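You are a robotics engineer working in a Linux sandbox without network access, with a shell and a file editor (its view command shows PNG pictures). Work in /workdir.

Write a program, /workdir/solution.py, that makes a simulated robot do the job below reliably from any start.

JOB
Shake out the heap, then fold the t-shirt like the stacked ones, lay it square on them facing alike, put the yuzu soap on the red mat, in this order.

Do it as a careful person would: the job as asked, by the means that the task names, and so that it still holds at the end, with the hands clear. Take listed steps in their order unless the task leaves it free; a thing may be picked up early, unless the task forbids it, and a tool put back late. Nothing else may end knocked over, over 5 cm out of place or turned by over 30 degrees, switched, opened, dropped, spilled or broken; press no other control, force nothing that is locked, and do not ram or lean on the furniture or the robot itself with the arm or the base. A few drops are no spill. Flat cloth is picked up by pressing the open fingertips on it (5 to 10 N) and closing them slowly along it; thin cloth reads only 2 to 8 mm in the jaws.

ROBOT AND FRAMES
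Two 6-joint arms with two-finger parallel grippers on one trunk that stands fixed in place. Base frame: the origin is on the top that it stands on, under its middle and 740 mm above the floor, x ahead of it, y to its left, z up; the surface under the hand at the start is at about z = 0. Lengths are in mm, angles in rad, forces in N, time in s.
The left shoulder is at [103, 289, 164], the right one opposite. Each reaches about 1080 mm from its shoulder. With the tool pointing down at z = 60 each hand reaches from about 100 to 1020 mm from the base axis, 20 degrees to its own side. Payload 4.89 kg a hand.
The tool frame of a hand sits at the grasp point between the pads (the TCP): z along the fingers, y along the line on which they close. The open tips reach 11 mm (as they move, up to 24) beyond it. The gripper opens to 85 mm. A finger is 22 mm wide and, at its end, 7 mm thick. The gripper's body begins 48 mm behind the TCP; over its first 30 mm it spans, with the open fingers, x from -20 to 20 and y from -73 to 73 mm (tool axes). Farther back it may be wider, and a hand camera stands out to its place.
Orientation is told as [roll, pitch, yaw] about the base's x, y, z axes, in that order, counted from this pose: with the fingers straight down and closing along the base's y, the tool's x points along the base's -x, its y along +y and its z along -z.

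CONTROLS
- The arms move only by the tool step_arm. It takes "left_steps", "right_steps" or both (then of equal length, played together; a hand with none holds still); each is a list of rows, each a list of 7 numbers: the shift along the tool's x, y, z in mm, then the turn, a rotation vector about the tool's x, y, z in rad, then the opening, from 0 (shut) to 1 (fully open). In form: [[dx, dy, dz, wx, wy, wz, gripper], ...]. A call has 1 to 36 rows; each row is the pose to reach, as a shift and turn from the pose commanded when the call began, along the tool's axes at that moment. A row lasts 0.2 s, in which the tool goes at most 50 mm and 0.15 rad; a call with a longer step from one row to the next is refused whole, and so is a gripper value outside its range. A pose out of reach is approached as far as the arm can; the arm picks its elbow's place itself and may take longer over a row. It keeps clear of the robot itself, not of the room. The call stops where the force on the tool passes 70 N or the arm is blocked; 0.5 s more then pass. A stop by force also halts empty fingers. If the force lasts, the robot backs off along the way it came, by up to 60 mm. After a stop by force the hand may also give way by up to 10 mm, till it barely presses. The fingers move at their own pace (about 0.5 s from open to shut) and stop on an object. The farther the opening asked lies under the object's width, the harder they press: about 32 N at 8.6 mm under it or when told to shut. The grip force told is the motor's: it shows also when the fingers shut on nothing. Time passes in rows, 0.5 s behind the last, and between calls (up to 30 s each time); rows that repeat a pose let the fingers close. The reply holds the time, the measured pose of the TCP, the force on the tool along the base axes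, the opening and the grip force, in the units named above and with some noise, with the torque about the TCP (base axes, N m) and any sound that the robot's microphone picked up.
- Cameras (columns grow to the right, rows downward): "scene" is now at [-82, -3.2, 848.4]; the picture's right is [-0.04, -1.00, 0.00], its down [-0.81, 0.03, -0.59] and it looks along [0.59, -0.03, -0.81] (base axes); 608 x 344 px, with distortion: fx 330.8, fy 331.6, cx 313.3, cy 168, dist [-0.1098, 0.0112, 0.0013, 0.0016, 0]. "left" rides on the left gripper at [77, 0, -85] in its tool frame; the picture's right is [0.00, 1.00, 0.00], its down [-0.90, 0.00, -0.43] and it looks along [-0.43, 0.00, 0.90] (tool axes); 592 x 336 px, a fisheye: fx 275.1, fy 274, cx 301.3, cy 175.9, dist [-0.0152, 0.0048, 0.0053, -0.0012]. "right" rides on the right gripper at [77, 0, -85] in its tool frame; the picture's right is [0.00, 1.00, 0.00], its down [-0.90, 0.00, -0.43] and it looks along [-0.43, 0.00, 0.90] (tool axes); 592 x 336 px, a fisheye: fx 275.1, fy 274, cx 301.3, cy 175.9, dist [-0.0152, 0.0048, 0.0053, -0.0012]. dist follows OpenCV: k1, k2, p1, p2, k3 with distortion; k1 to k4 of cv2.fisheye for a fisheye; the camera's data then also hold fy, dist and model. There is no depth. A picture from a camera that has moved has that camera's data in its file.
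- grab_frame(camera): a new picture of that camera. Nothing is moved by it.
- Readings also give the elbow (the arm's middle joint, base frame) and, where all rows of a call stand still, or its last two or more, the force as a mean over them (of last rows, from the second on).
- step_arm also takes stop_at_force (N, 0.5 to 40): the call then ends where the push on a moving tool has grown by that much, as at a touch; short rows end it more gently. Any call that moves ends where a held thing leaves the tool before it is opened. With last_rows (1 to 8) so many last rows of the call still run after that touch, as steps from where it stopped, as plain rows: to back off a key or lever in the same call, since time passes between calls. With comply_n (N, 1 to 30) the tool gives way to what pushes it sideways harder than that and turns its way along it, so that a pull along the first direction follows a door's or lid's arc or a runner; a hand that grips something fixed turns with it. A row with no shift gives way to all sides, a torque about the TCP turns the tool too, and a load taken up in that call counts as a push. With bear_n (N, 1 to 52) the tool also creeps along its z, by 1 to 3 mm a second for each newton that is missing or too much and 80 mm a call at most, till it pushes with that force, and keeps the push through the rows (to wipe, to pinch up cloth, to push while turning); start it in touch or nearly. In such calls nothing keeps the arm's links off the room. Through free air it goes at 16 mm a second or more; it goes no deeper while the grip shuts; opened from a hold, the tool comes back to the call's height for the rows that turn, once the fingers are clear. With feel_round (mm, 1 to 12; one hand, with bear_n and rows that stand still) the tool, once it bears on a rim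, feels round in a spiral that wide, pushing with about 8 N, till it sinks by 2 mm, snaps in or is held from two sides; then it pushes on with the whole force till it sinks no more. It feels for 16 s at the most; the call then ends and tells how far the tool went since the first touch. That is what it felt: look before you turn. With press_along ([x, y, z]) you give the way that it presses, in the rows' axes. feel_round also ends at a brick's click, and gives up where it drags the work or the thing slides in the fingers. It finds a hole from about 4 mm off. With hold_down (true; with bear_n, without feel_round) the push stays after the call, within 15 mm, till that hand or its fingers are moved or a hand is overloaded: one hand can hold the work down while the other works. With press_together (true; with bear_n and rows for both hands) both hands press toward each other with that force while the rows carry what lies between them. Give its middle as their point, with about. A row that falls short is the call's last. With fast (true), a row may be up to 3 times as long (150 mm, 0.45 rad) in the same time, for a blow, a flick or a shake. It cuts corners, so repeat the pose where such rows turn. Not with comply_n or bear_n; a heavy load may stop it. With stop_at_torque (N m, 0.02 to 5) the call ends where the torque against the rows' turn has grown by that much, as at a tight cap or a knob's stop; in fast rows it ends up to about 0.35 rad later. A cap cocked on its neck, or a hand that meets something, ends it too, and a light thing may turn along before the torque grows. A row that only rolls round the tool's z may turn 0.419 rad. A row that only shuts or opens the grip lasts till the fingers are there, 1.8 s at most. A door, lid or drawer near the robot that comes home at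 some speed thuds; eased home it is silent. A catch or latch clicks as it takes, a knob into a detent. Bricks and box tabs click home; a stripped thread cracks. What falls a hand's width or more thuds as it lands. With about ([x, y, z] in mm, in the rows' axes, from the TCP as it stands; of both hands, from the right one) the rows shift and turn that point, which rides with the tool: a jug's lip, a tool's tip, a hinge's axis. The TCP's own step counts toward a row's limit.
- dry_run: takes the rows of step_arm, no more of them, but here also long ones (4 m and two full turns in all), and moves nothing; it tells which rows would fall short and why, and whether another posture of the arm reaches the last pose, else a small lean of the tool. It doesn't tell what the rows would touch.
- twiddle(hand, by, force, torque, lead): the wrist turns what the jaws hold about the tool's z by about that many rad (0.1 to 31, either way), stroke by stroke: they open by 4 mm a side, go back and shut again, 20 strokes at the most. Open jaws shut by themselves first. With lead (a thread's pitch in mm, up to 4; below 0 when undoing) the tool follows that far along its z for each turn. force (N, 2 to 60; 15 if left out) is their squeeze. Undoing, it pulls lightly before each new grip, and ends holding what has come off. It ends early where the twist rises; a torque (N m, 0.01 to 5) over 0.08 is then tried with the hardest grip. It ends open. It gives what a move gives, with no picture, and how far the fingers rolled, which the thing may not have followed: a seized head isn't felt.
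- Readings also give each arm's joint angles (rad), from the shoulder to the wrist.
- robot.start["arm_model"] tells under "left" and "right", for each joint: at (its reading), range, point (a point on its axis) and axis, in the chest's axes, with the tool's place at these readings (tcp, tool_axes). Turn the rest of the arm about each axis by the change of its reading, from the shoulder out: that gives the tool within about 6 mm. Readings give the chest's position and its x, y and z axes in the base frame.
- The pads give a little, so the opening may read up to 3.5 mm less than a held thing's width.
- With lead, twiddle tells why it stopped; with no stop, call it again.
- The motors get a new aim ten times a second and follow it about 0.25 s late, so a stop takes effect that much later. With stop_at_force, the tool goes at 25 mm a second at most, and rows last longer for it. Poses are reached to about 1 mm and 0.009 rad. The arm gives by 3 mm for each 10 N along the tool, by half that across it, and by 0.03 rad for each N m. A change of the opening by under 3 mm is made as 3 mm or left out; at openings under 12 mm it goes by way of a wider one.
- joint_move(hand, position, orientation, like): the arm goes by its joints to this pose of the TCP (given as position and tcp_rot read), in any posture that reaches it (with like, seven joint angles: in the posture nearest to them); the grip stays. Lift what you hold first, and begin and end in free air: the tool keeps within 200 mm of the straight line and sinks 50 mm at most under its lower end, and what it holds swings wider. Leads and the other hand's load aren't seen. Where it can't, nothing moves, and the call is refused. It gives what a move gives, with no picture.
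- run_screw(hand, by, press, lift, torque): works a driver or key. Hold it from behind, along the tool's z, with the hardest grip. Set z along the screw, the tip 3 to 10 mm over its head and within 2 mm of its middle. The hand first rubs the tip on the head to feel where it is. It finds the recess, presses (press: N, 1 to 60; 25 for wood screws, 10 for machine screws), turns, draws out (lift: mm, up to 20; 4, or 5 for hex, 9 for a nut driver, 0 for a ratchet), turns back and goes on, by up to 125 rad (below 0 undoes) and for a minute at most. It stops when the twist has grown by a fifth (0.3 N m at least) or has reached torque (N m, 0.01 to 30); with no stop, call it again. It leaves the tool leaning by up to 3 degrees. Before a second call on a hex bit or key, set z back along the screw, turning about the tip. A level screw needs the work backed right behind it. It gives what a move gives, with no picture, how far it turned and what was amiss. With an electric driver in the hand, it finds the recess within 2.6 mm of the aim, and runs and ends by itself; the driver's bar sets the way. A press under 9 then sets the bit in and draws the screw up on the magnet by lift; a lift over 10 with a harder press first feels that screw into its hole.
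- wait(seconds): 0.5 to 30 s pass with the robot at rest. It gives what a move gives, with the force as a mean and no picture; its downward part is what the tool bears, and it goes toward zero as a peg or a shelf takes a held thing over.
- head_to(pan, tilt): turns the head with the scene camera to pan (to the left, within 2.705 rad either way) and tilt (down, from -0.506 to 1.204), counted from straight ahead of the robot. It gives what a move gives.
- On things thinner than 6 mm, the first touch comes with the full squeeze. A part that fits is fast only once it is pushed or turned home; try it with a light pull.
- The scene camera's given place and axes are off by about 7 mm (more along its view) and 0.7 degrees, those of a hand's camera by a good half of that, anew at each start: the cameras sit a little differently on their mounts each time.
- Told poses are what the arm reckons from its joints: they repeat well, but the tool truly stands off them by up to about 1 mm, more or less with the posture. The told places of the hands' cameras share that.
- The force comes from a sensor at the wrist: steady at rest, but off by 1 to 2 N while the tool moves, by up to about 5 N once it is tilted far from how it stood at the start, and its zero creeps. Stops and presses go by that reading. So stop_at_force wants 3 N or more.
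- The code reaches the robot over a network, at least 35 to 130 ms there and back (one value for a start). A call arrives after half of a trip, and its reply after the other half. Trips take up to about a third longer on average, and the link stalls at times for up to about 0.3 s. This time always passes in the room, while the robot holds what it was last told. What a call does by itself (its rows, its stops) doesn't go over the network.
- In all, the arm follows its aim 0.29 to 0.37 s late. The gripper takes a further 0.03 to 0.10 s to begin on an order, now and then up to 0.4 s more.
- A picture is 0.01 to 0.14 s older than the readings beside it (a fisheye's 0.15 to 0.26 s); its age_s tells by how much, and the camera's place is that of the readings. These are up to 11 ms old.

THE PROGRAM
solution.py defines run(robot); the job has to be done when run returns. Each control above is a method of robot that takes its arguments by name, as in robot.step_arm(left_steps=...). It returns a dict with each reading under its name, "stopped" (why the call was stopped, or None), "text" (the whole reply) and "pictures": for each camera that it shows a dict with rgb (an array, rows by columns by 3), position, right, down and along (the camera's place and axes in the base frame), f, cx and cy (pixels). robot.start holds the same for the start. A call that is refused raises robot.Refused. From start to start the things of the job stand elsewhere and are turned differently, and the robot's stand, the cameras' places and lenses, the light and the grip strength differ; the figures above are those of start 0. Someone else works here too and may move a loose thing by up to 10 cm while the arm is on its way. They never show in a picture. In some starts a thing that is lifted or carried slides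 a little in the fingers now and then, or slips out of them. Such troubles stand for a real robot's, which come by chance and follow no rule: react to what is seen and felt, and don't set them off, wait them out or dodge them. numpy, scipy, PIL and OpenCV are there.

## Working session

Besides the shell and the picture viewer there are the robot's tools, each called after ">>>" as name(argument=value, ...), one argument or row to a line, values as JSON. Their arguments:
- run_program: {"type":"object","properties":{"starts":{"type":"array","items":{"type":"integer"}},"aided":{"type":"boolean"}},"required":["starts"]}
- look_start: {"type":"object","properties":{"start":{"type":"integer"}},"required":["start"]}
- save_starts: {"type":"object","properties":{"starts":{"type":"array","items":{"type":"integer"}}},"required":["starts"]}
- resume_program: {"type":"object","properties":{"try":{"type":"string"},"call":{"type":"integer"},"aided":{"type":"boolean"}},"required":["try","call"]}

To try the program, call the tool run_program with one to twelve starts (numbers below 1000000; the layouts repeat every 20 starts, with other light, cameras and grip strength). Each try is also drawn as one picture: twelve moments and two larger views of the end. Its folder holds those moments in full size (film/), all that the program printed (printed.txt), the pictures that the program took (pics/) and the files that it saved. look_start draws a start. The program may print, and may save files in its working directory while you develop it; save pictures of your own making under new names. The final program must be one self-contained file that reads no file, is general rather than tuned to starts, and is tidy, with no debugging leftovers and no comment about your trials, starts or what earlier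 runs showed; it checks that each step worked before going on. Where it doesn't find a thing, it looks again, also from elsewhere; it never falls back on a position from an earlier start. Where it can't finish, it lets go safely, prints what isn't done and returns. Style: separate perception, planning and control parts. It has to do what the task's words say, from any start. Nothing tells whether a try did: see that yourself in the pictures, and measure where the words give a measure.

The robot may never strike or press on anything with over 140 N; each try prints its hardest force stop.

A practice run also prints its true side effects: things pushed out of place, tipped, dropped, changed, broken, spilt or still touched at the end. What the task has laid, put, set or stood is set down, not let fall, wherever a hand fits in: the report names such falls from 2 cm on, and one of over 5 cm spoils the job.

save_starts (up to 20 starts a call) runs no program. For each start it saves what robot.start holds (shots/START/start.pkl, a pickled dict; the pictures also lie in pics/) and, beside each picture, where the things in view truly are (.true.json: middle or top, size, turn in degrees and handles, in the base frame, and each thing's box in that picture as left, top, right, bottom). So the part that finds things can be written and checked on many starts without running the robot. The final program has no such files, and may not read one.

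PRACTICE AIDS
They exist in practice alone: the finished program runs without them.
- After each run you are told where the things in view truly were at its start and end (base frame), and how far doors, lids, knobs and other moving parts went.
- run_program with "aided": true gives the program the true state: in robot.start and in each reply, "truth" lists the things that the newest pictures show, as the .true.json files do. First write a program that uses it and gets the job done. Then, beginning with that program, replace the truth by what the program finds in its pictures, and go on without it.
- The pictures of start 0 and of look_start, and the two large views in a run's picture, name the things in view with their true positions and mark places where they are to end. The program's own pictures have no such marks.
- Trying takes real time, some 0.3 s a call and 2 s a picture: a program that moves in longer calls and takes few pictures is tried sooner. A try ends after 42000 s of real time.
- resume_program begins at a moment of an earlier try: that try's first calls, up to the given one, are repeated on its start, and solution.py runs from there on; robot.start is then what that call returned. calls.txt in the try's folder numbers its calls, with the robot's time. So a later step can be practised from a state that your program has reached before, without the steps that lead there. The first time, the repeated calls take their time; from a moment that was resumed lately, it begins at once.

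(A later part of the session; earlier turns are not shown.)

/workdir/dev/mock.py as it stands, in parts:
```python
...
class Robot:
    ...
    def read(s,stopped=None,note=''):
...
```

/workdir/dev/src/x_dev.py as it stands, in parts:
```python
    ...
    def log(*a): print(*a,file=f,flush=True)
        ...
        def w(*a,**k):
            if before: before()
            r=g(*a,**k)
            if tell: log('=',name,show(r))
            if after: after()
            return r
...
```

```bash
cd /workdir/dev; python3 - <<'P'
import glob,re
for d in sorted(glob.glob('/workdir/runs/017_start*')):
    L=open(d+'/log.txt').read().split('\n');o=[]
    for i,l in enumerate(L):
        if l.startswith('= tip_height') and L[i+1].startswith('  t='):
            j=i+1;seq=[]
            while L[j].startswith('  t=') and 'pinch' in L[j].split()[2]:
                seq.append(' '.join(f'{float(w):.1f}/{g}' for w,g in re.findall(r'w([\d.]+) g(\d+)',L[j]) if float(w)<15));j+=1
            o.append(L[i+1].split()[2].split('.')[-2][-6:]+':'+'>'.join(seq))
    print(d[-2:],' | '.join(o),'\n')
P
set -f; python3 pv.py a.png 5 0.75 plan '017_start48/*look_at_shirt_scene' '017_start51/*look_at_shirt_scene'; grep -A24 "check_pile.look_at_stack_right" ../runs/017_start54/log.txt | tail -8 | cut -c1-200
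```

```text
40 across:3.9/40 | across:2.3/35 3.6/40 | across:2.3/34 6.8/8>2.3/35 6.8/7>2.3/34 6.8/7>2.3/34 6.8/7 | across:2.3/40 | across:3.1/38 2.3/40 | leeves:2.9/38 2.9/36 | by_hem:2.9/39 2.3/40 | by_hem:2.3/35 2.9/36 | d_side:2.3/39 2.3/39 | d_side:2.3/35 3.1/34 | n_half:7.3/8 7.3/4>7.3/7 7.3/3>7.3/8 7.3/4>7.3/8 7.3/4 | packet:7.5/33 7.5/30 

42 across:4.0/30 | across:2.4/29 3.2/30 | across:2.4/30 5.6/7>2.4/30 5.2/6>2.4/30 5.2/6>2.4/30 5.2/6 | across:4.0/4>4.0/4>4.0/4>4.0/4 | across:3.6/30 4.0/4 | leeves:5.6/3 3.6/4>5.6/4 3.6/5>5.6/4 3.6/4>5.6/3 3.6/5 | by_hem:2.8/9 2.4/30>2.8/9 2.4/30>2.8/9 2.4/30>2.8/9 2.4/30 | by_hem:2.8/30 4.4/5>2.8/30 4.4/5>2.8/30 4.4/5>2.8/30 4.4/5 | d_side:5.6/3 3.2/4>5.6/3 3.2/3>5.6/3 3.2/3>5.6/4 3.2/4 | d_side:2.4/30 4.8/5>2.4/30 4.8/6>2.4/30 4.8/6>2.4/30 4.8/5 | n_half:4.0/30 6.4/10>4.0/30 6.0/10>4.0/30 6.0/10>4.0/30 6.0/9 | packet:9.2/28 7.6/28 

44 across:6.4/4>6.4/5>6.4/5>6.4/5 | across:2.4/27 3.2/28 | across:2.4/28 5.6/3>2.4/28 5.6/3>2.4/28 5.6/2>2.4/28 5.6/2 | across:2.8/28 | across:3.2/28 2.8/28 | by_hem:2.8/28 2.4/26 | by_hem:6.0/3 2.8/28>6.0/3 2.8/28>6.0/3 2.8/28>6.0/3 2.8/28 | d_side:2.8/28 2.8/27 | d_side:2.8/28 3.6/28 | n_half:7.2/4 7.6/9>7.2/4 7.6/8>7.2/4 7.6/9>7.2/4 7.6/8 | packet:8.0/27 8.0/25 

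45 across:7.6/4>7.6/4>7.6/4>7.6/4 | across:2.8/28 3.9/27 | across:2.5/28 6.7/4>2.5/28 6.7/5>2.5/28 6.7/4>2.5/28 6.7/4 | across:2.8/25 | across:3.6/28 2.5/25 | by_hem:2.5/22 2.8/28 | by_hem:2.8/27 2.8/28 | d_side:7.3/3 2.5/28>7.3/4 2.5/28>7.3/3 2.5/28>7.3/4 2.5/28 | d_side:2.8/26 3.1/28 | n_half:8.1/6 8.1/7>8.1/5 8.1/7>8.1/5 8.1/6>8.1/6 8.1/7 | packet:10.1/26 8.1/27 

48 across:6.8/6>6.8/6>6.8/5>6.8/5 | across:6.1/2 6.1/4>6.1/3 6.1/3>6.1/2 6.1/3>6.1/2 6.1/3 | across:3.7/24 4.1/24 | by_hem:6.8/6 6.1/5>6.8/6 5.4/5>6.8/6 5.4/4>6.8/6 5.4/4 | by_hem:6.5/3 6.1/5>6.1/2 6.1/4>6.1/2 6.1/4>6.1/2 6.1/4 | by_hem:2.7/24 6.8/4>2.7/24 6.8/4>2.7/24 6.8/4>2.7/24 6.8/5 | by_hem:3.1/24 5.1/3>3.1/24 5.1/4>3.1/25 5.1/3>3.1/24 5.1/3 | by_hem:5.4/4 7.1/5>5.4/4 7.1/5>5.4/4 7.1/4>5.4/4 7.1/5 | by_hem:5.4/4 6.8/3>5.4/4 6.5/2>5.4/4 6.5/3>5.4/4 6.5/3 | by_hem:6.5/6 5.1/3>6.5/6 5.1/3>6.5/6 5.1/3>6.5/6 5.1/3 

50 across:6.1/6>6.1/7>6.1/7>6.1/6 | across:2.7/34 5.7/4 | across:2.7/35 3.0/34 | across:3.0/34 | across:4.2/34 2.7/36 | across:2.3/31 | across:2.7/32 1.9/30 | leeves:5.7/3 2.3/35>3.0/35 2.3/35 | by_hem:2.7/35 2.3/33 | by_hem:2.7/34 3.0/30 | d_side:3.0/35 1.9/33 | d_side:2.3/32 4.2/34 | n_half:7.2/7 7.6/10>7.2/6 7.6/10>7.2/6 7.6/10>7.2/6 7.6/10 | packet:8.0/30 7.6/28 

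51 across:5.6/3>5.6/3>5.6/4>5.6/3 | across:4.0/20 5.2/2 | across:3.6/20 6.0/5>3.6/20 6.0/4>3.6/20 6.0/4>3.6/20 6.0/4 | across:3.6/20 | across:3.2/19 3.6/20 | across:2.4/18 | across:7.6/4 2.4/19>7.6/4 2.4/19>7.6/4 2.4/18>7.6/4 2.4/19 | leeves:2.4/20 6.8/2>2.4/20 6.8/2>2.4/20 6.8/2>2.4/20 6.8/2 

53 across:4.0/41 | across:2.8/42 3.6/42 | across:2.4/42 2.8/42 | across:4.0/42 | across:6.8/5 3.6/42>6.8/5 3.6/42>6.8/4 3.6/42>6.8/4 3.6/42 | by_hem:2.4/42 2.4/36 | by_hem:2.4/33 2.4/41 | d_side:2.8/42 2.4/42 | d_side:2.8/42 3.2/38 | n_half:6.0/6 7.6/6>6.0/6 7.6/7>6.0/6 7.6/6>6.0/5 7.6/6 | packet:8.4/37 8.0/37 

54 across:5.7/3>5.7/3>5.7/3>5.7/3 | across:3.4/23 4.2/24 | across:3.4/24 2.7/21 | leeves:2.7/23 2.7/24 | by_hem:2.3/24 6.8/3>2.3/24 6.8/2>2.3/24 6.8/2>2.3/24 6.8/3 | d_side:6.8/2 2.7/24>6.8/3 2.7/23>6.8/3 2.7/24>6.8/3 2.7/24 | d_side:2.7/22 4.2/22 | n_half:6.5/4 8.0/7>6.5/4 8.0/7>6.5/4 8.0/7>6.5/4 8.0/7 | packet:8.4/17 9.1/24 

56 across:4.4/36 | across:2.4/36 4.0/36 | across:2.4/36 5.6/5>2.4/36 5.6/5>2.4/36 5.6/4>2.4/36 5.6/4 | across:4.4/4>4.4/4>4.4/4>4.4/4 | across:5.6/6 2.8/36>5.6/6 2.8/36>5.6/7 2.8/36>5.6/6 2.8/36 | by_hem:5.2/4 2.4/36>5.2/5 2.4/36>5.2/5 2.4/36>5.2/4 2.4/36 | across:8.8/16 | across:3.6/6 7.6/12>3.6/6 7.6/12>3.6/6 7.6/12>3.6/6 7.6/12 | across:3.6/5 3.6/8>3.6/5 3.6/9>3.6/5 3.6/9>3.6/5 3.6/8 | leeves:2.8/8 2.4/36>2.8/8 2.4/36>2.8/8 2.4/36>2.8/8 2.4/36 | by_hem:2.4/36 4.8/5>2.4/36 4.8/4>2.4/36 4.8/4>2.4/35 4.8/5 | by_hem:2.4/36 2.8/36 

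57 across:7.3/4>7.3/4>7.3/3>7.3/4 | across:3.5/27 4.5/27 | across:3.1/26 2.8/27 | across:3.1/26 | across:2.8/25 3.1/26 | leeves:2.8/22 2.8/27 | by_hem:2.8/26 2.8/27 | d_side:2.4/27 3.1/24 | d_side:7.3/3 3.1/22>6.6/3 3.1/23>6.6/3 3.1/23>6.6/2 3.1/23 | n_half:6.6/4 6.3/4>6.3/4 6.3/4>6.3/4 6.3/3>6.3/4 6.3/3 | packet:8.8/26 8.4/27 

59 across:3.2/39 | across:6.7/4 3.2/39>6.7/4 3.2/38>6.7/5 3.2/38>6.7/4 3.2/39 | across:3.5/43 3.5/43 | across:2.4/43 | across:3.5/38 2.4/42 | leeves:2.4/39 2.4/44 | by_hem:6.7/5 2.4/44>6.7/4 2.4/44>6.7/5 2.4/44>6.7/4 2.4/44 | by_hem:3.2/37 2.4/44 | d_side:2.4/38 2.9/44 | d_side:3.2/43 2.9/44 | n_half:3.2/35 4.0/44 | packet:7.2/38 7.2/40 

  t=262.6 real=2931 put_soap_on_mat.move_soap l:[400. 340. 421.] F[ 0. -0.  1.] w30.0 g0 r:[ 311. -633.   65.] F[-0.  1. -1.] w38.0 g18 
  t=265.0 real=2938 put_soap_on_mat.move_soap l:[400. 340. 421.] F[-0. -0.  1.] w30.0 g0 r:[ 312. -634.   31.] F[0. 0. 0.] w38.0 g18 stopped in row 1 (right hand): the force on the tool changed by as 
  t=266.6 real=2954 put_soap_on_mat.move_soap l:[400. 340. 421.] F[-0.  0.  1.] w30.0 g0 r:[ 311. -633.  117.] F[-0.  0. -0.] w65.4 g0 
  t=268.3 real=2956 put_soap_on_mat.move_soap.search_soap l:[400. 340. 421.] F[-0. -0.  1.] w30.0 g0 r:[ 311. -634.  274.] F[ 0.  0. -0.] w74.9 g0 
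PIC d080_put_soap_on_mat.move_soap.search_soap_right
= find_soap ([ 309.47 -640.5 ] [ 0.87 -0.5 ] 60.65 40.37)
PIC d081_put_soap_on_mat.move_soap.mat_right
= find_mat ([ 311.1  -626.63] [ 0.9  -0.43] 121.54 91.58)
```

View /workdir/dev/a.png

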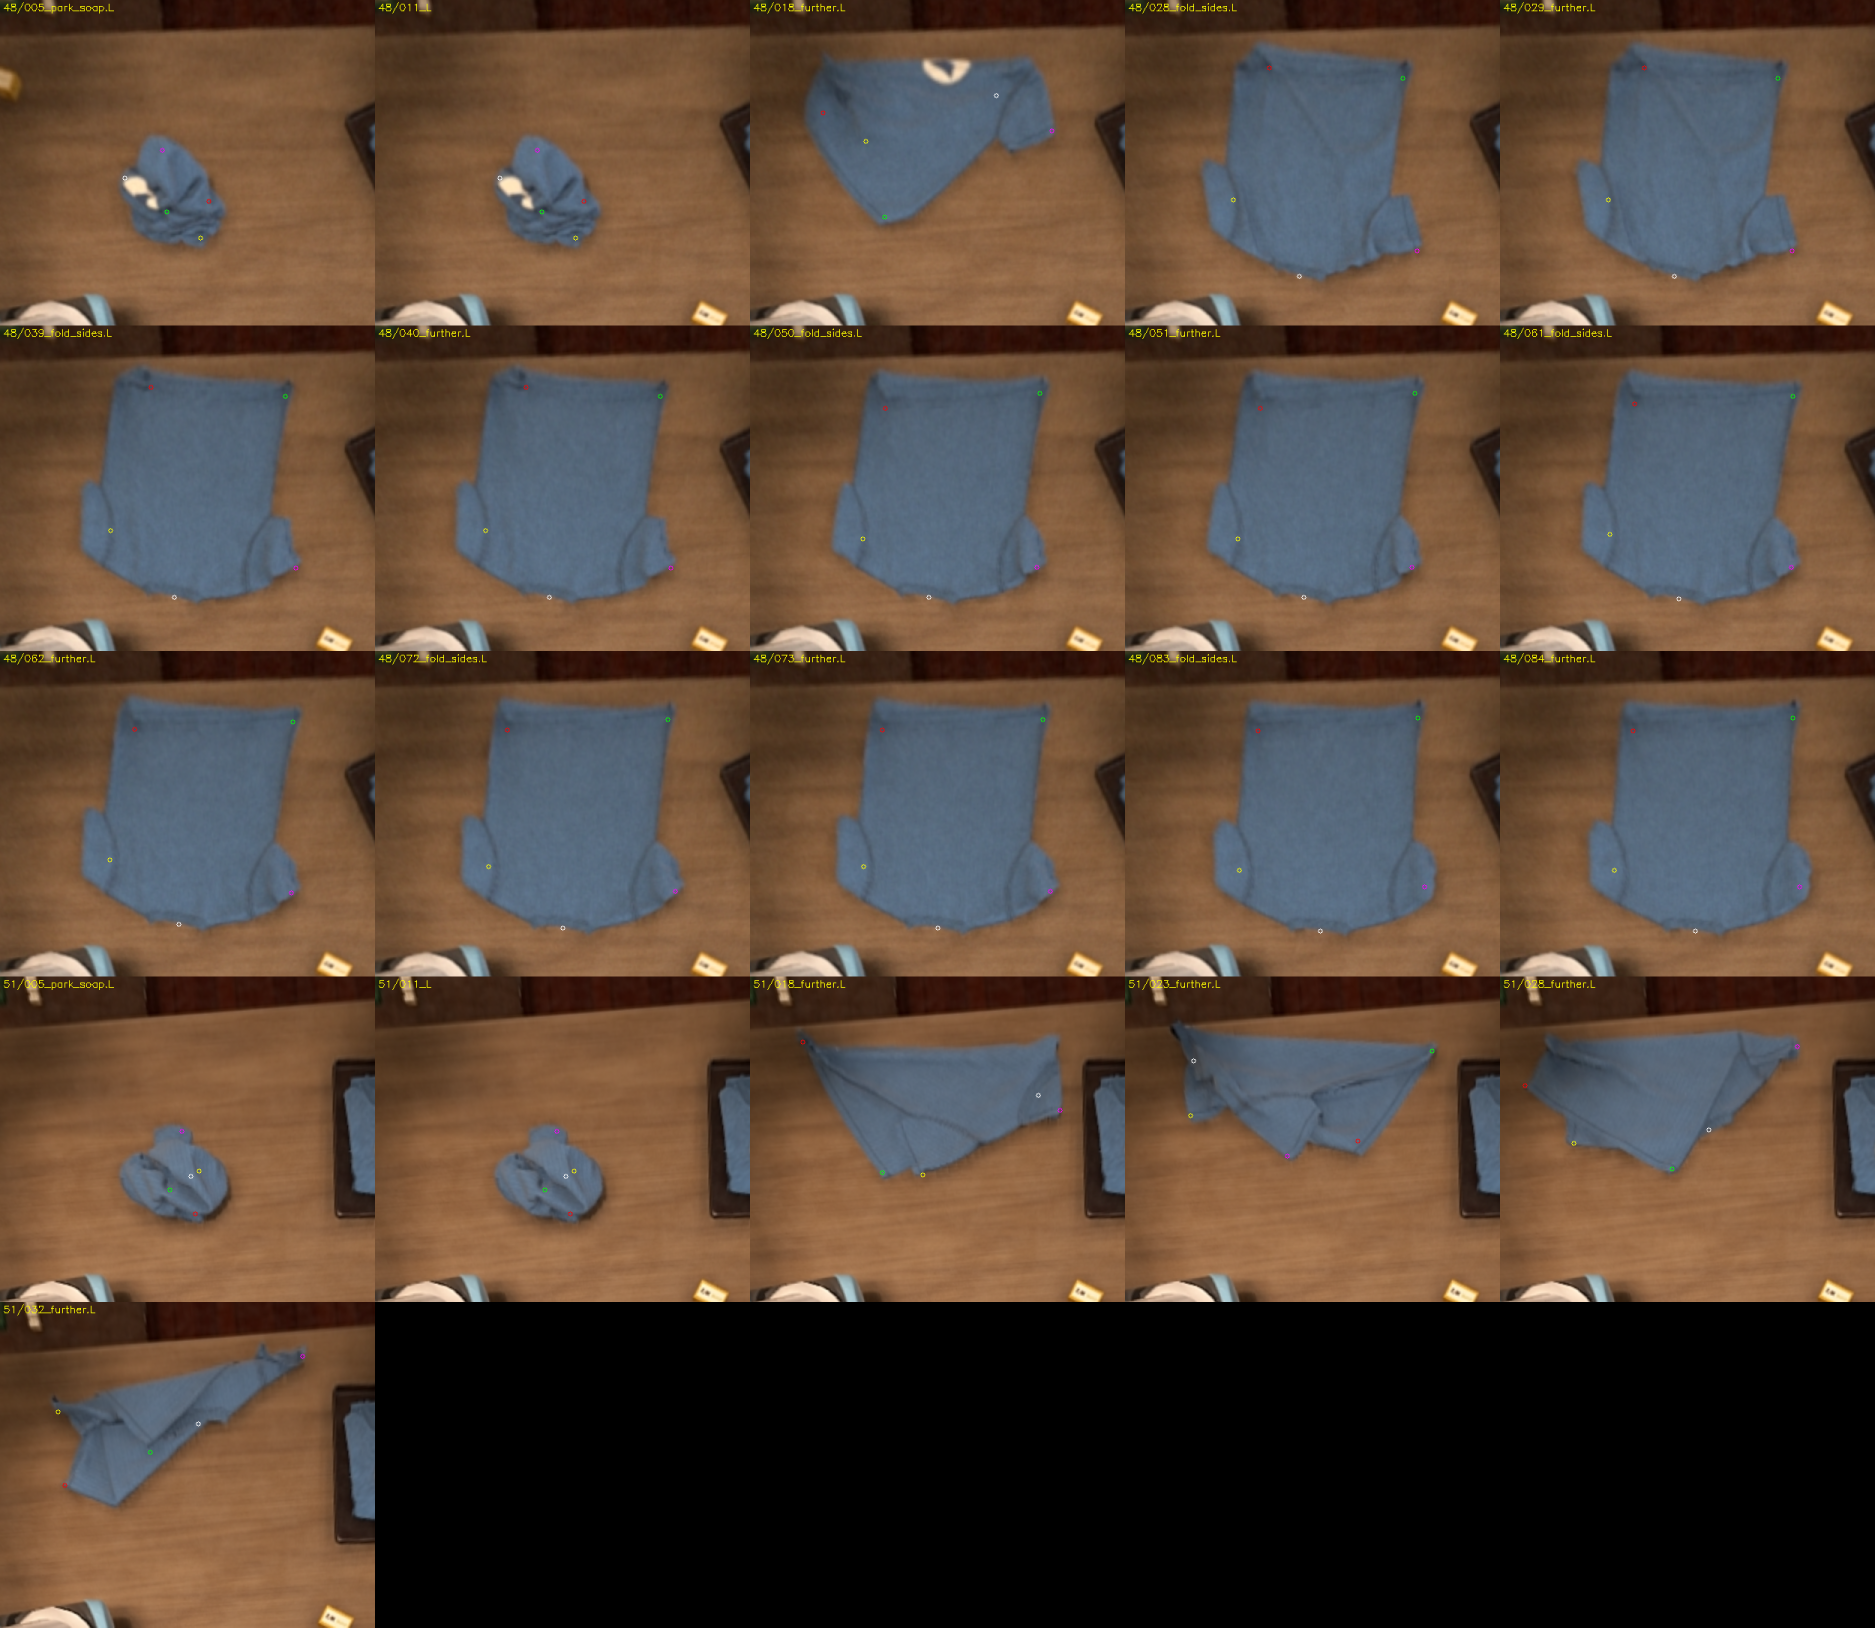

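```bash
cd /workdir/dev; wc -l src/*; cat src/a_base* src/d_control*
```

```text
  152 src/a_base.py
  230 src/b_see.py
  241 src/c_plan.py
  186 src/d_control.py
  419 src/e_job.py
   77 src/x_dev.py
 1305 total
"""Shakes out a heaped t-shirt, folds it like the stacked ones, lays it on them and puts the soap on the mat.

The parts are geometry, perception (pictures to measures), planning (measures to hand paths),
control (hand paths to robot calls) and the job, which strings them together and checks each step.
Lengths are in mm, angles in rad, and places in the base frame.
"""
from collections import namedtuple

import cv2
import numpy as np
from scipy import ndimage
from scipy.spatial.transform import Rotation

LEFT, RIGHT = HANDS = ("left", "right")
OTHER = {LEFT: RIGHT, RIGHT: LEFT}
SIDE = {LEFT: 1.0, RIGHT: -1.0}


class Failed(Exception):
    """A step did not work; the message says what was seen or felt."""


# ---------------------------------------------------------------- geometry

def vec(*values):
    return np.array(values, float)


def norm(v):
    return np.linalg.norm(v, axis=-1)


def unit(v):
    return np.asarray(v, float) / max(norm(v), 1e-9)


def heading(angle):
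    return vec(np.cos(angle), np.sin(angle))


def angle_of(v):
    return float(np.arctan2(v[1], v[0]))


def left_of(v):
    return vec(-v[1], v[0])


def wrap(angle, period=2 * np.pi):
    return (angle + period / 2) % period - period / 2


def at(xy, z):
    return vec(xy[0], xy[1], z)


AHEAD, LEFTWARD = vec(1, 0), vec(0, 1)
FULL_OPENING, FINGER_WIDTH, FINGER_THICKNESS, PAD_LENGTH = 85.0, 22.0, 7.0, 37.0


def tip_reach(opening):
    """How far the fingertips reach beyond the TCP at this opening."""
    return np.sqrt(57.15 ** 2 - (opening / 2 - 5) ** 2) - 33.0


class Box(namedtuple("Box", "centre axis length width")):
    """A rectangle on the table; its length runs along the unit vector axis."""

    @classmethod
    def around(cls, points):
        """The smallest rectangle around the points, with the longer side as its length."""
        a, b, c, _ = cv2.boxPoints(cv2.minAreaRect(points.astype(np.float32))).astype(float)
        short, long = sorted((b - a, c - b), key=norm)
        return cls((a + c) / 2, unit(long), norm(long), norm(short))

    def point(self, along=0.0, across=0.0):
        return self.centre + along * self.axis + across * left_of(self.axis)

    def local(self, points):
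        """Points as (along, across) from the centre."""
        return (points - self.centre) @ np.stack([self.axis, left_of(self.axis)], -1)

    def corners(self, margin=0.0):
        return np.array([self.point(i * (self.length / 2 + margin), j * (self.width / 2 + margin))
                         for i, j in ((1, 1), (-1, 1), (-1, -1), (1, -1))])


class Grid:
    """Square cells on the table; the array axes are the base's x and y."""

    def __init__(self, low, high, cell):
        self.low, self.cell = np.asarray(low, float), cell
        axes = [np.arange(a, b, cell) for a, b in zip(self.low, high)]
        self.points = np.stack(np.meshgrid(*axes, indexing="ij"), -1)
        self.shape = self.points.shape[:2]

    def lifted(self, z):
        return np.dstack([self.points, np.full(self.shape, float(z))])

    def sample(self, image, points):
        index = (np.asarray(points, float) - self.low) / self.cell
        values = ndimage.map_coordinates(image.astype(np.float32), index.reshape(-1, 2).T, order=1, mode="nearest")
        return values.reshape(index.shape[:-1])

    def fill(self, polygon):
        mask = np.zeros(self.shape, np.uint8)
        index = (np.asarray(polygon) - self.low)[:, ::-1] / self.cell
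        cv2.fillPoly(mask, [np.round(index * 8).astype(np.int32)], 1, shift=3)
        return mask > 0

    def hull(self, mask):
        return self.fill(cv2.convexHull(self.points[mask].astype(np.float32))[:, 0])

    def outline(self, mask):
        """The outer edge of a region, as points in their order."""
        found, _ = cv2.findContours(mask.astype(np.uint8), cv2.RETR_EXTERNAL, cv2.CHAIN_APPROX_NONE)
        return max(found, key=len)[:, 0, ::-1] * self.cell + self.low

    def area(self, mask):
        return float(mask.sum()) * self.cell ** 2

    def regions(self, mask, least):
        """The connected parts of a mask that cover at least so many square mm, largest first."""
        labels, count = ndimage.label(mask)
        areas = np.bincount(labels.ravel(), minlength=count + 1)[1:] * self.cell ** 2
        return [labels == i + 1 for i in np.argsort(-areas) if areas[i] >= least]


def camera_axes(picture):
    return np.array([picture["right"], picture["down"], picture["along"]], float)


def project(picture, points):
    """Pixels at which base-frame points show in a picture; far outside it where they can't."""
    x, y, z = np.moveaxis((np.asarray(points, float) - picture["position"]) @ camera_axes(picture).T, -1, 0)
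    k = picture["dist"]
    if picture["model"] == "fisheye":
        radius = np.hypot(x, y) + 1e-9
        slant = np.arctan2(radius, z)
        scale = slant * np.polyval([k[3], k[2], k[1], k[0], 1.0], slant ** 2) / radius
        u, v, inside = x * scale, y * scale, slant < 1.0
    else:
        x, y = x / np.maximum(z, 1e-3), y / np.maximum(z, 1e-3)
        r2 = x * x + y * y
        scale = np.polyval([k[4], k[1], k[0], 1.0], r2)
        u = x * scale + 2 * k[2] * x * y + k[3] * (r2 + 2 * x * x)
        v = y * scale + 2 * k[3] * x * y + k[2] * (r2 + 2 * y * y)
        inside = r2 < 2.6
    pixels = np.stack([picture["cx"] + picture["f"] * u, picture["cy"] + picture["fy"] * v], -1)
    return np.where(inside[..., None], pixels, -1000.0)


# ----------------------------------------------------------------- control

TCP_TO_WRIST, LINK_RADIUS, FINGER_RADIUS = 242.0, 68.0, 15.0
NEAREST, FARTHEST, ARM_LENGTH, ARM_OFFSET, WRIST_OFFSET = 262.0, 905.0, 785.0, 127.0, 100.0
YAW_RANGE, FIRM_GRIP = 2.95, 15.0
ROW_SHIFT, ROW_TURN, FAST_FACTOR, MOST_ROWS = 49.0, 0.145, 3.0, 36


def tool_axes(yaw=0.0, lean=UPRIGHT):
    upright = Rotation.from_euler("z", yaw).as_matrix() @ np.diag([-1.0, 1.0, -1.0])
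    return Rotation.from_rotvec([lean[1], -lean[0], 0.0]).as_matrix() @ upright


def tcp_pose(goal):
    axes = tool_axes(goal.yaw, goal.lean)
    drop = abs(axes[2, 0]) * FINGER_WIDTH / 2 + abs(axes[2, 1]) * (goal.opening / 2 + FINGER_THICKNESS)
    return goal.tip + vec(0, 0, drop) - tip_reach(goal.opening) * axes[:, 2], axes


def within_reach(goal, foot, side):
    """The goal with the least change of lean and yaw that lets the arm on this foot get there."""
    def wrists(leans):
        angles = norm(leans)[:, None]
        along = np.hstack([leans * np.sinc(angles / np.pi), -np.cos(angles)])
        return goal.tip - (TCP_TO_WRIST + tip_reach(goal.opening)) * along - foot

    def excess(leans):
        wrist = wrists(leans)
        farthest = np.hypot(WRIST_OFFSET + np.sqrt(np.maximum(ARM_LENGTH ** 2 - wrist[:, 2] ** 2, 0)), ARM_OFFSET)
        radius = norm(wrist[:, :2])
        return radius - np.clip(radius, NEAREST, np.minimum(farthest, FARTHEST))

    helpful = unit(goal.tip[:2] - foot[:2]) * np.sign(excess(goal.lean[None])[0])
    leans = goal.lean * np.linspace(1, 0 if goal.lean @ helpful < 0 else 1, 40)[:, None]
    pitch = heading(goal.yaw)    # leaning this way keeps both fingertips level
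    way = unit(0.8 * pitch * (pitch @ helpful) + 0.2 * helpful)
    leans = np.vstack([leans, leans[-1] + way * np.linspace(0, 0.9, 90)[:, None]])
    lean = leans[np.argmin(abs(excess(leans)))]
    wrist = wrists(lean[None])[0, :2]
    swing = angle_of(wrist) + side * np.arcsin(min(ARM_OFFSET / norm(wrist), 1))
    return goal._replace(lean=lean, yaw=np.clip(goal.yaw, swing - YAW_RANGE, swing + YAW_RANGE))


class Arms:
    """Moves both hands along legs and keeps the newest readings."""

    def __init__(self, robot):
        self.robot = robot
        self.reading = robot.start
        self.feet = {hand: self._joints(hand)[0] for hand in HANDS}
        self.sent = {hand: self.pose(hand) for hand in HANDS}
        self.aim = {}
        for hand, (position, axes) in self.sent.items():
            opening = min(self.opening(hand), FULL_OPENING)
            self.aim[hand] = Goal(position + tip_reach(opening) * axes[:, 2], angle_of(-axes[:2, 0]), UPRIGHT, opening)

    def time(self):
        return self.reading["time_s"]

    def opening(self, hand):
        return float(self.reading[hand + "_gripper_width"])

    def holds(self, hand):
        """Whether the jaws are told to shut and have something between them."""
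        return self.aim[hand].opening < 1 and self.opening(hand) > 0.6

    def pose(self, hand):
        """The TCP's measured position and the tool's axes."""
        turn = Rotation.from_euler("xyz", self.reading[hand + "_tcp_rot"]).as_matrix()
        return vec(*self.reading[hand + "_position"]), turn @ tool_axes()

    def tip_height(self, hand):
        return self.aim[hand].tip[2] + (self.pose(hand)[0] - tcp_pose(self.reachable(hand, self.aim[hand]))[0])[2]

    def reachable(self, hand, goal):
        return within_reach(goal, self.feet[hand], SIDE[hand])

    def arm_links(self, hand):
        """An arm from its foot to the TCP, as round links."""
        foot, shoulder, _, elbow, wrist, knuckle, _ = self._joints(hand)
        inward, (position, axes) = shoulder - foot, self.pose(hand)
        chain = [at(foot, 0), foot, foot + 1.15 * inward, shoulder, elbow + inward, elbow, wrist, knuckle,
                 position - TCP_TO_WRIST * axes[:, 2], position]
        return [(start, end, LINK_RADIUS) for start, end in zip(chain, chain[1:])]

    def finger_links(self, hand):
        (position, axes), half, reach = self.pose(hand), self.opening(hand) / 2, tip_reach(self.opening(hand))
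        return [(position + axes @ vec(0, side * (half + 5), reach - 6), position + axes @ vec(0, side * (half + 16), reach - 50),
                 FINGER_RADIUS) for side in (1, -1)]

    def picture(self, camera):
        return self.robot.grab_frame(camera=camera)["pictures"][camera]

    def turn_head(self, pan, tilt):
        if norm(vec(pan, tilt) - self.reading["head pan, tilt"]) > 0.03:
            self.reading = self.robot.head_to(pan=pan, tilt=tilt)

    def move(self, *legs, **options):
        """Follows the legs. Tells whether a touch that was asked for ended them; any other stop is a failure."""
        fast = max(leg.pace for leg in legs) > STEADY
        path = self._path(legs, FAST_FACTOR if fast else 1.0)
        if fast:
            options["fast"] = True
        for indices in np.array_split(np.arange(len(path)), -(-len(path) // MOST_ROWS)):
            rows = path[indices[0]:indices[-1] + 1]
            self.reading = self.robot.step_arm(**self._steps(rows), **options)
            stopped = self.reading["stopped"]
            missed = max([self._update_aim(hand, rows, "bear_n" in options) for hand in rows[0]])
            if stopped and "stop_at_force" in options and "as was asked" in stopped:
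                return True
            if stopped or missed > 25:
                raise Failed(stopped or "a hand did not get where it was sent")
        return False

    def finish_grip(self, hands):
        """Waits till jaws that were told to shut press firmly; only then does their opening tell what they hold."""
        for _ in range(3):
            if min(self.reading[hand + "_grip_force"] for hand in hands) < FIRM_GRIP:
                self.move(rest(1))

    def _joints(self, hand):
        """A point on each joint's axis, from the foot to the wrist."""
        model = self.robot.start["arm_model"][hand]
        turn, shift = np.eye(3), vec(*self.reading["chest position"])
        points = []
        for point, axis, zero, now in zip(model["point"], model["axis"], model["at"], self.reading[hand + "_joint angles"]):
            points.append(turn @ point + shift)
            step = Rotation.from_rotvec(turn @ axis * (now - zero)).as_matrix()
            turn, shift = step @ turn, step @ (shift - points[-1]) + points[-1]
        return points

    def _row(self, hand, start, end, share):
        goal = Goal(*(a + share * (b - a) for a, b in zip(start, end)))
        return goal, tcp_pose(self.reachable(hand, goal))

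    def _path(self, legs, factor):
        """For each row, the goal and the TCP's pose of each hand that the legs name."""
        hands = [hand for hand in HANDS if any(hand in leg.goals for leg in legs)] or HANDS
        path = [{hand: (self.aim[hand], self.sent[hand]) for hand in hands}]
        for leg in legs:
            start = {hand: path[-1][hand][0] for hand in hands}
            end = {hand: Goal(*(old if new is None else new for old, new in zip(goal, leg.goals.get(hand, Goal()))))
                   for hand, goal in start.items()}
            need = max(max(norm(end[h].tip - start[h].tip),
                           330 * np.hypot(end[h].yaw - start[h].yaw, norm(end[h].lean - start[h].lean))) for h in hands)
            count = max(leg.rows, int(np.ceil(need / leg.pace)))
            for share in np.arange(1, count + 1) / count:
                path += self._bridge(path[-1], {h: self._row(h, start[h], end[h], share) for h in hands}, factor)
        return path[1:]

    @staticmethod
    def _bridge(before, after, factor):
        """The row after, led in by as many rows as the limits on a row's step ask for."""
        steps = {hand: (position - before[hand][1][0], Rotation.from_matrix(before[hand][1][1].T @ axes).as_rotvec())
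                 for hand, (_, (position, axes)) in after.items()}
        need = max(max(norm(shift) / ROW_SHIFT, norm(turn) / ROW_TURN) for shift, turn in steps.values())
        count = int(need / factor) + 1
        return [{hand: (after[hand][0], (before[hand][1][0] + share * shift,
                                         before[hand][1][1] @ Rotation.from_rotvec(share * turn).as_matrix()))
                 for hand, (shift, turn) in steps.items()} for share in np.arange(1, count + 1) / count]

    def _steps(self, rows):
        steps = {}
        for hand in rows[0]:
            origin, frame = self.sent[hand]
            steps[hand + "_steps"] = [
                [*(frame.T @ (position - origin)).tolist(), *Rotation.from_matrix(frame.T @ axes).as_rotvec().tolist(),
                 float(np.clip(goal.opening / FULL_OPENING, 0, 1))] for goal, (position, axes) in (row[hand] for row in rows)]
        return steps

    def _update_aim(self, hand, rows, crept):
        """Notes where the hand now stands commanded, and tells by how much it missed its last row."""
        measured = self.pose(hand)
        goal, pose = rows[-1][hand]
        missed = norm(measured[0] - pose[0])
        if self.reading["stopped"]:
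            goal, pose = min((row[hand] for row in rows), key=lambda row: norm(measured[0] - row[1][0]))
        cut_short = self.reading["stopped"] or missed > 25 or "short by" in self.reading["text"]
        at_ease = (len(rows) > 1 and norm(pose[0] - rows[-2][hand][1][0]) < 0.5
                   and norm(vec(*self.reading[hand + "_ft_force"])) < 3)
        if cut_short or crept:
            goal = goal._replace(tip=goal.tip + measured[0] - pose[0])
        self.aim[hand], self.sent[hand] = goal, measured if cut_short or crept or at_ease else pose
        return missed
```

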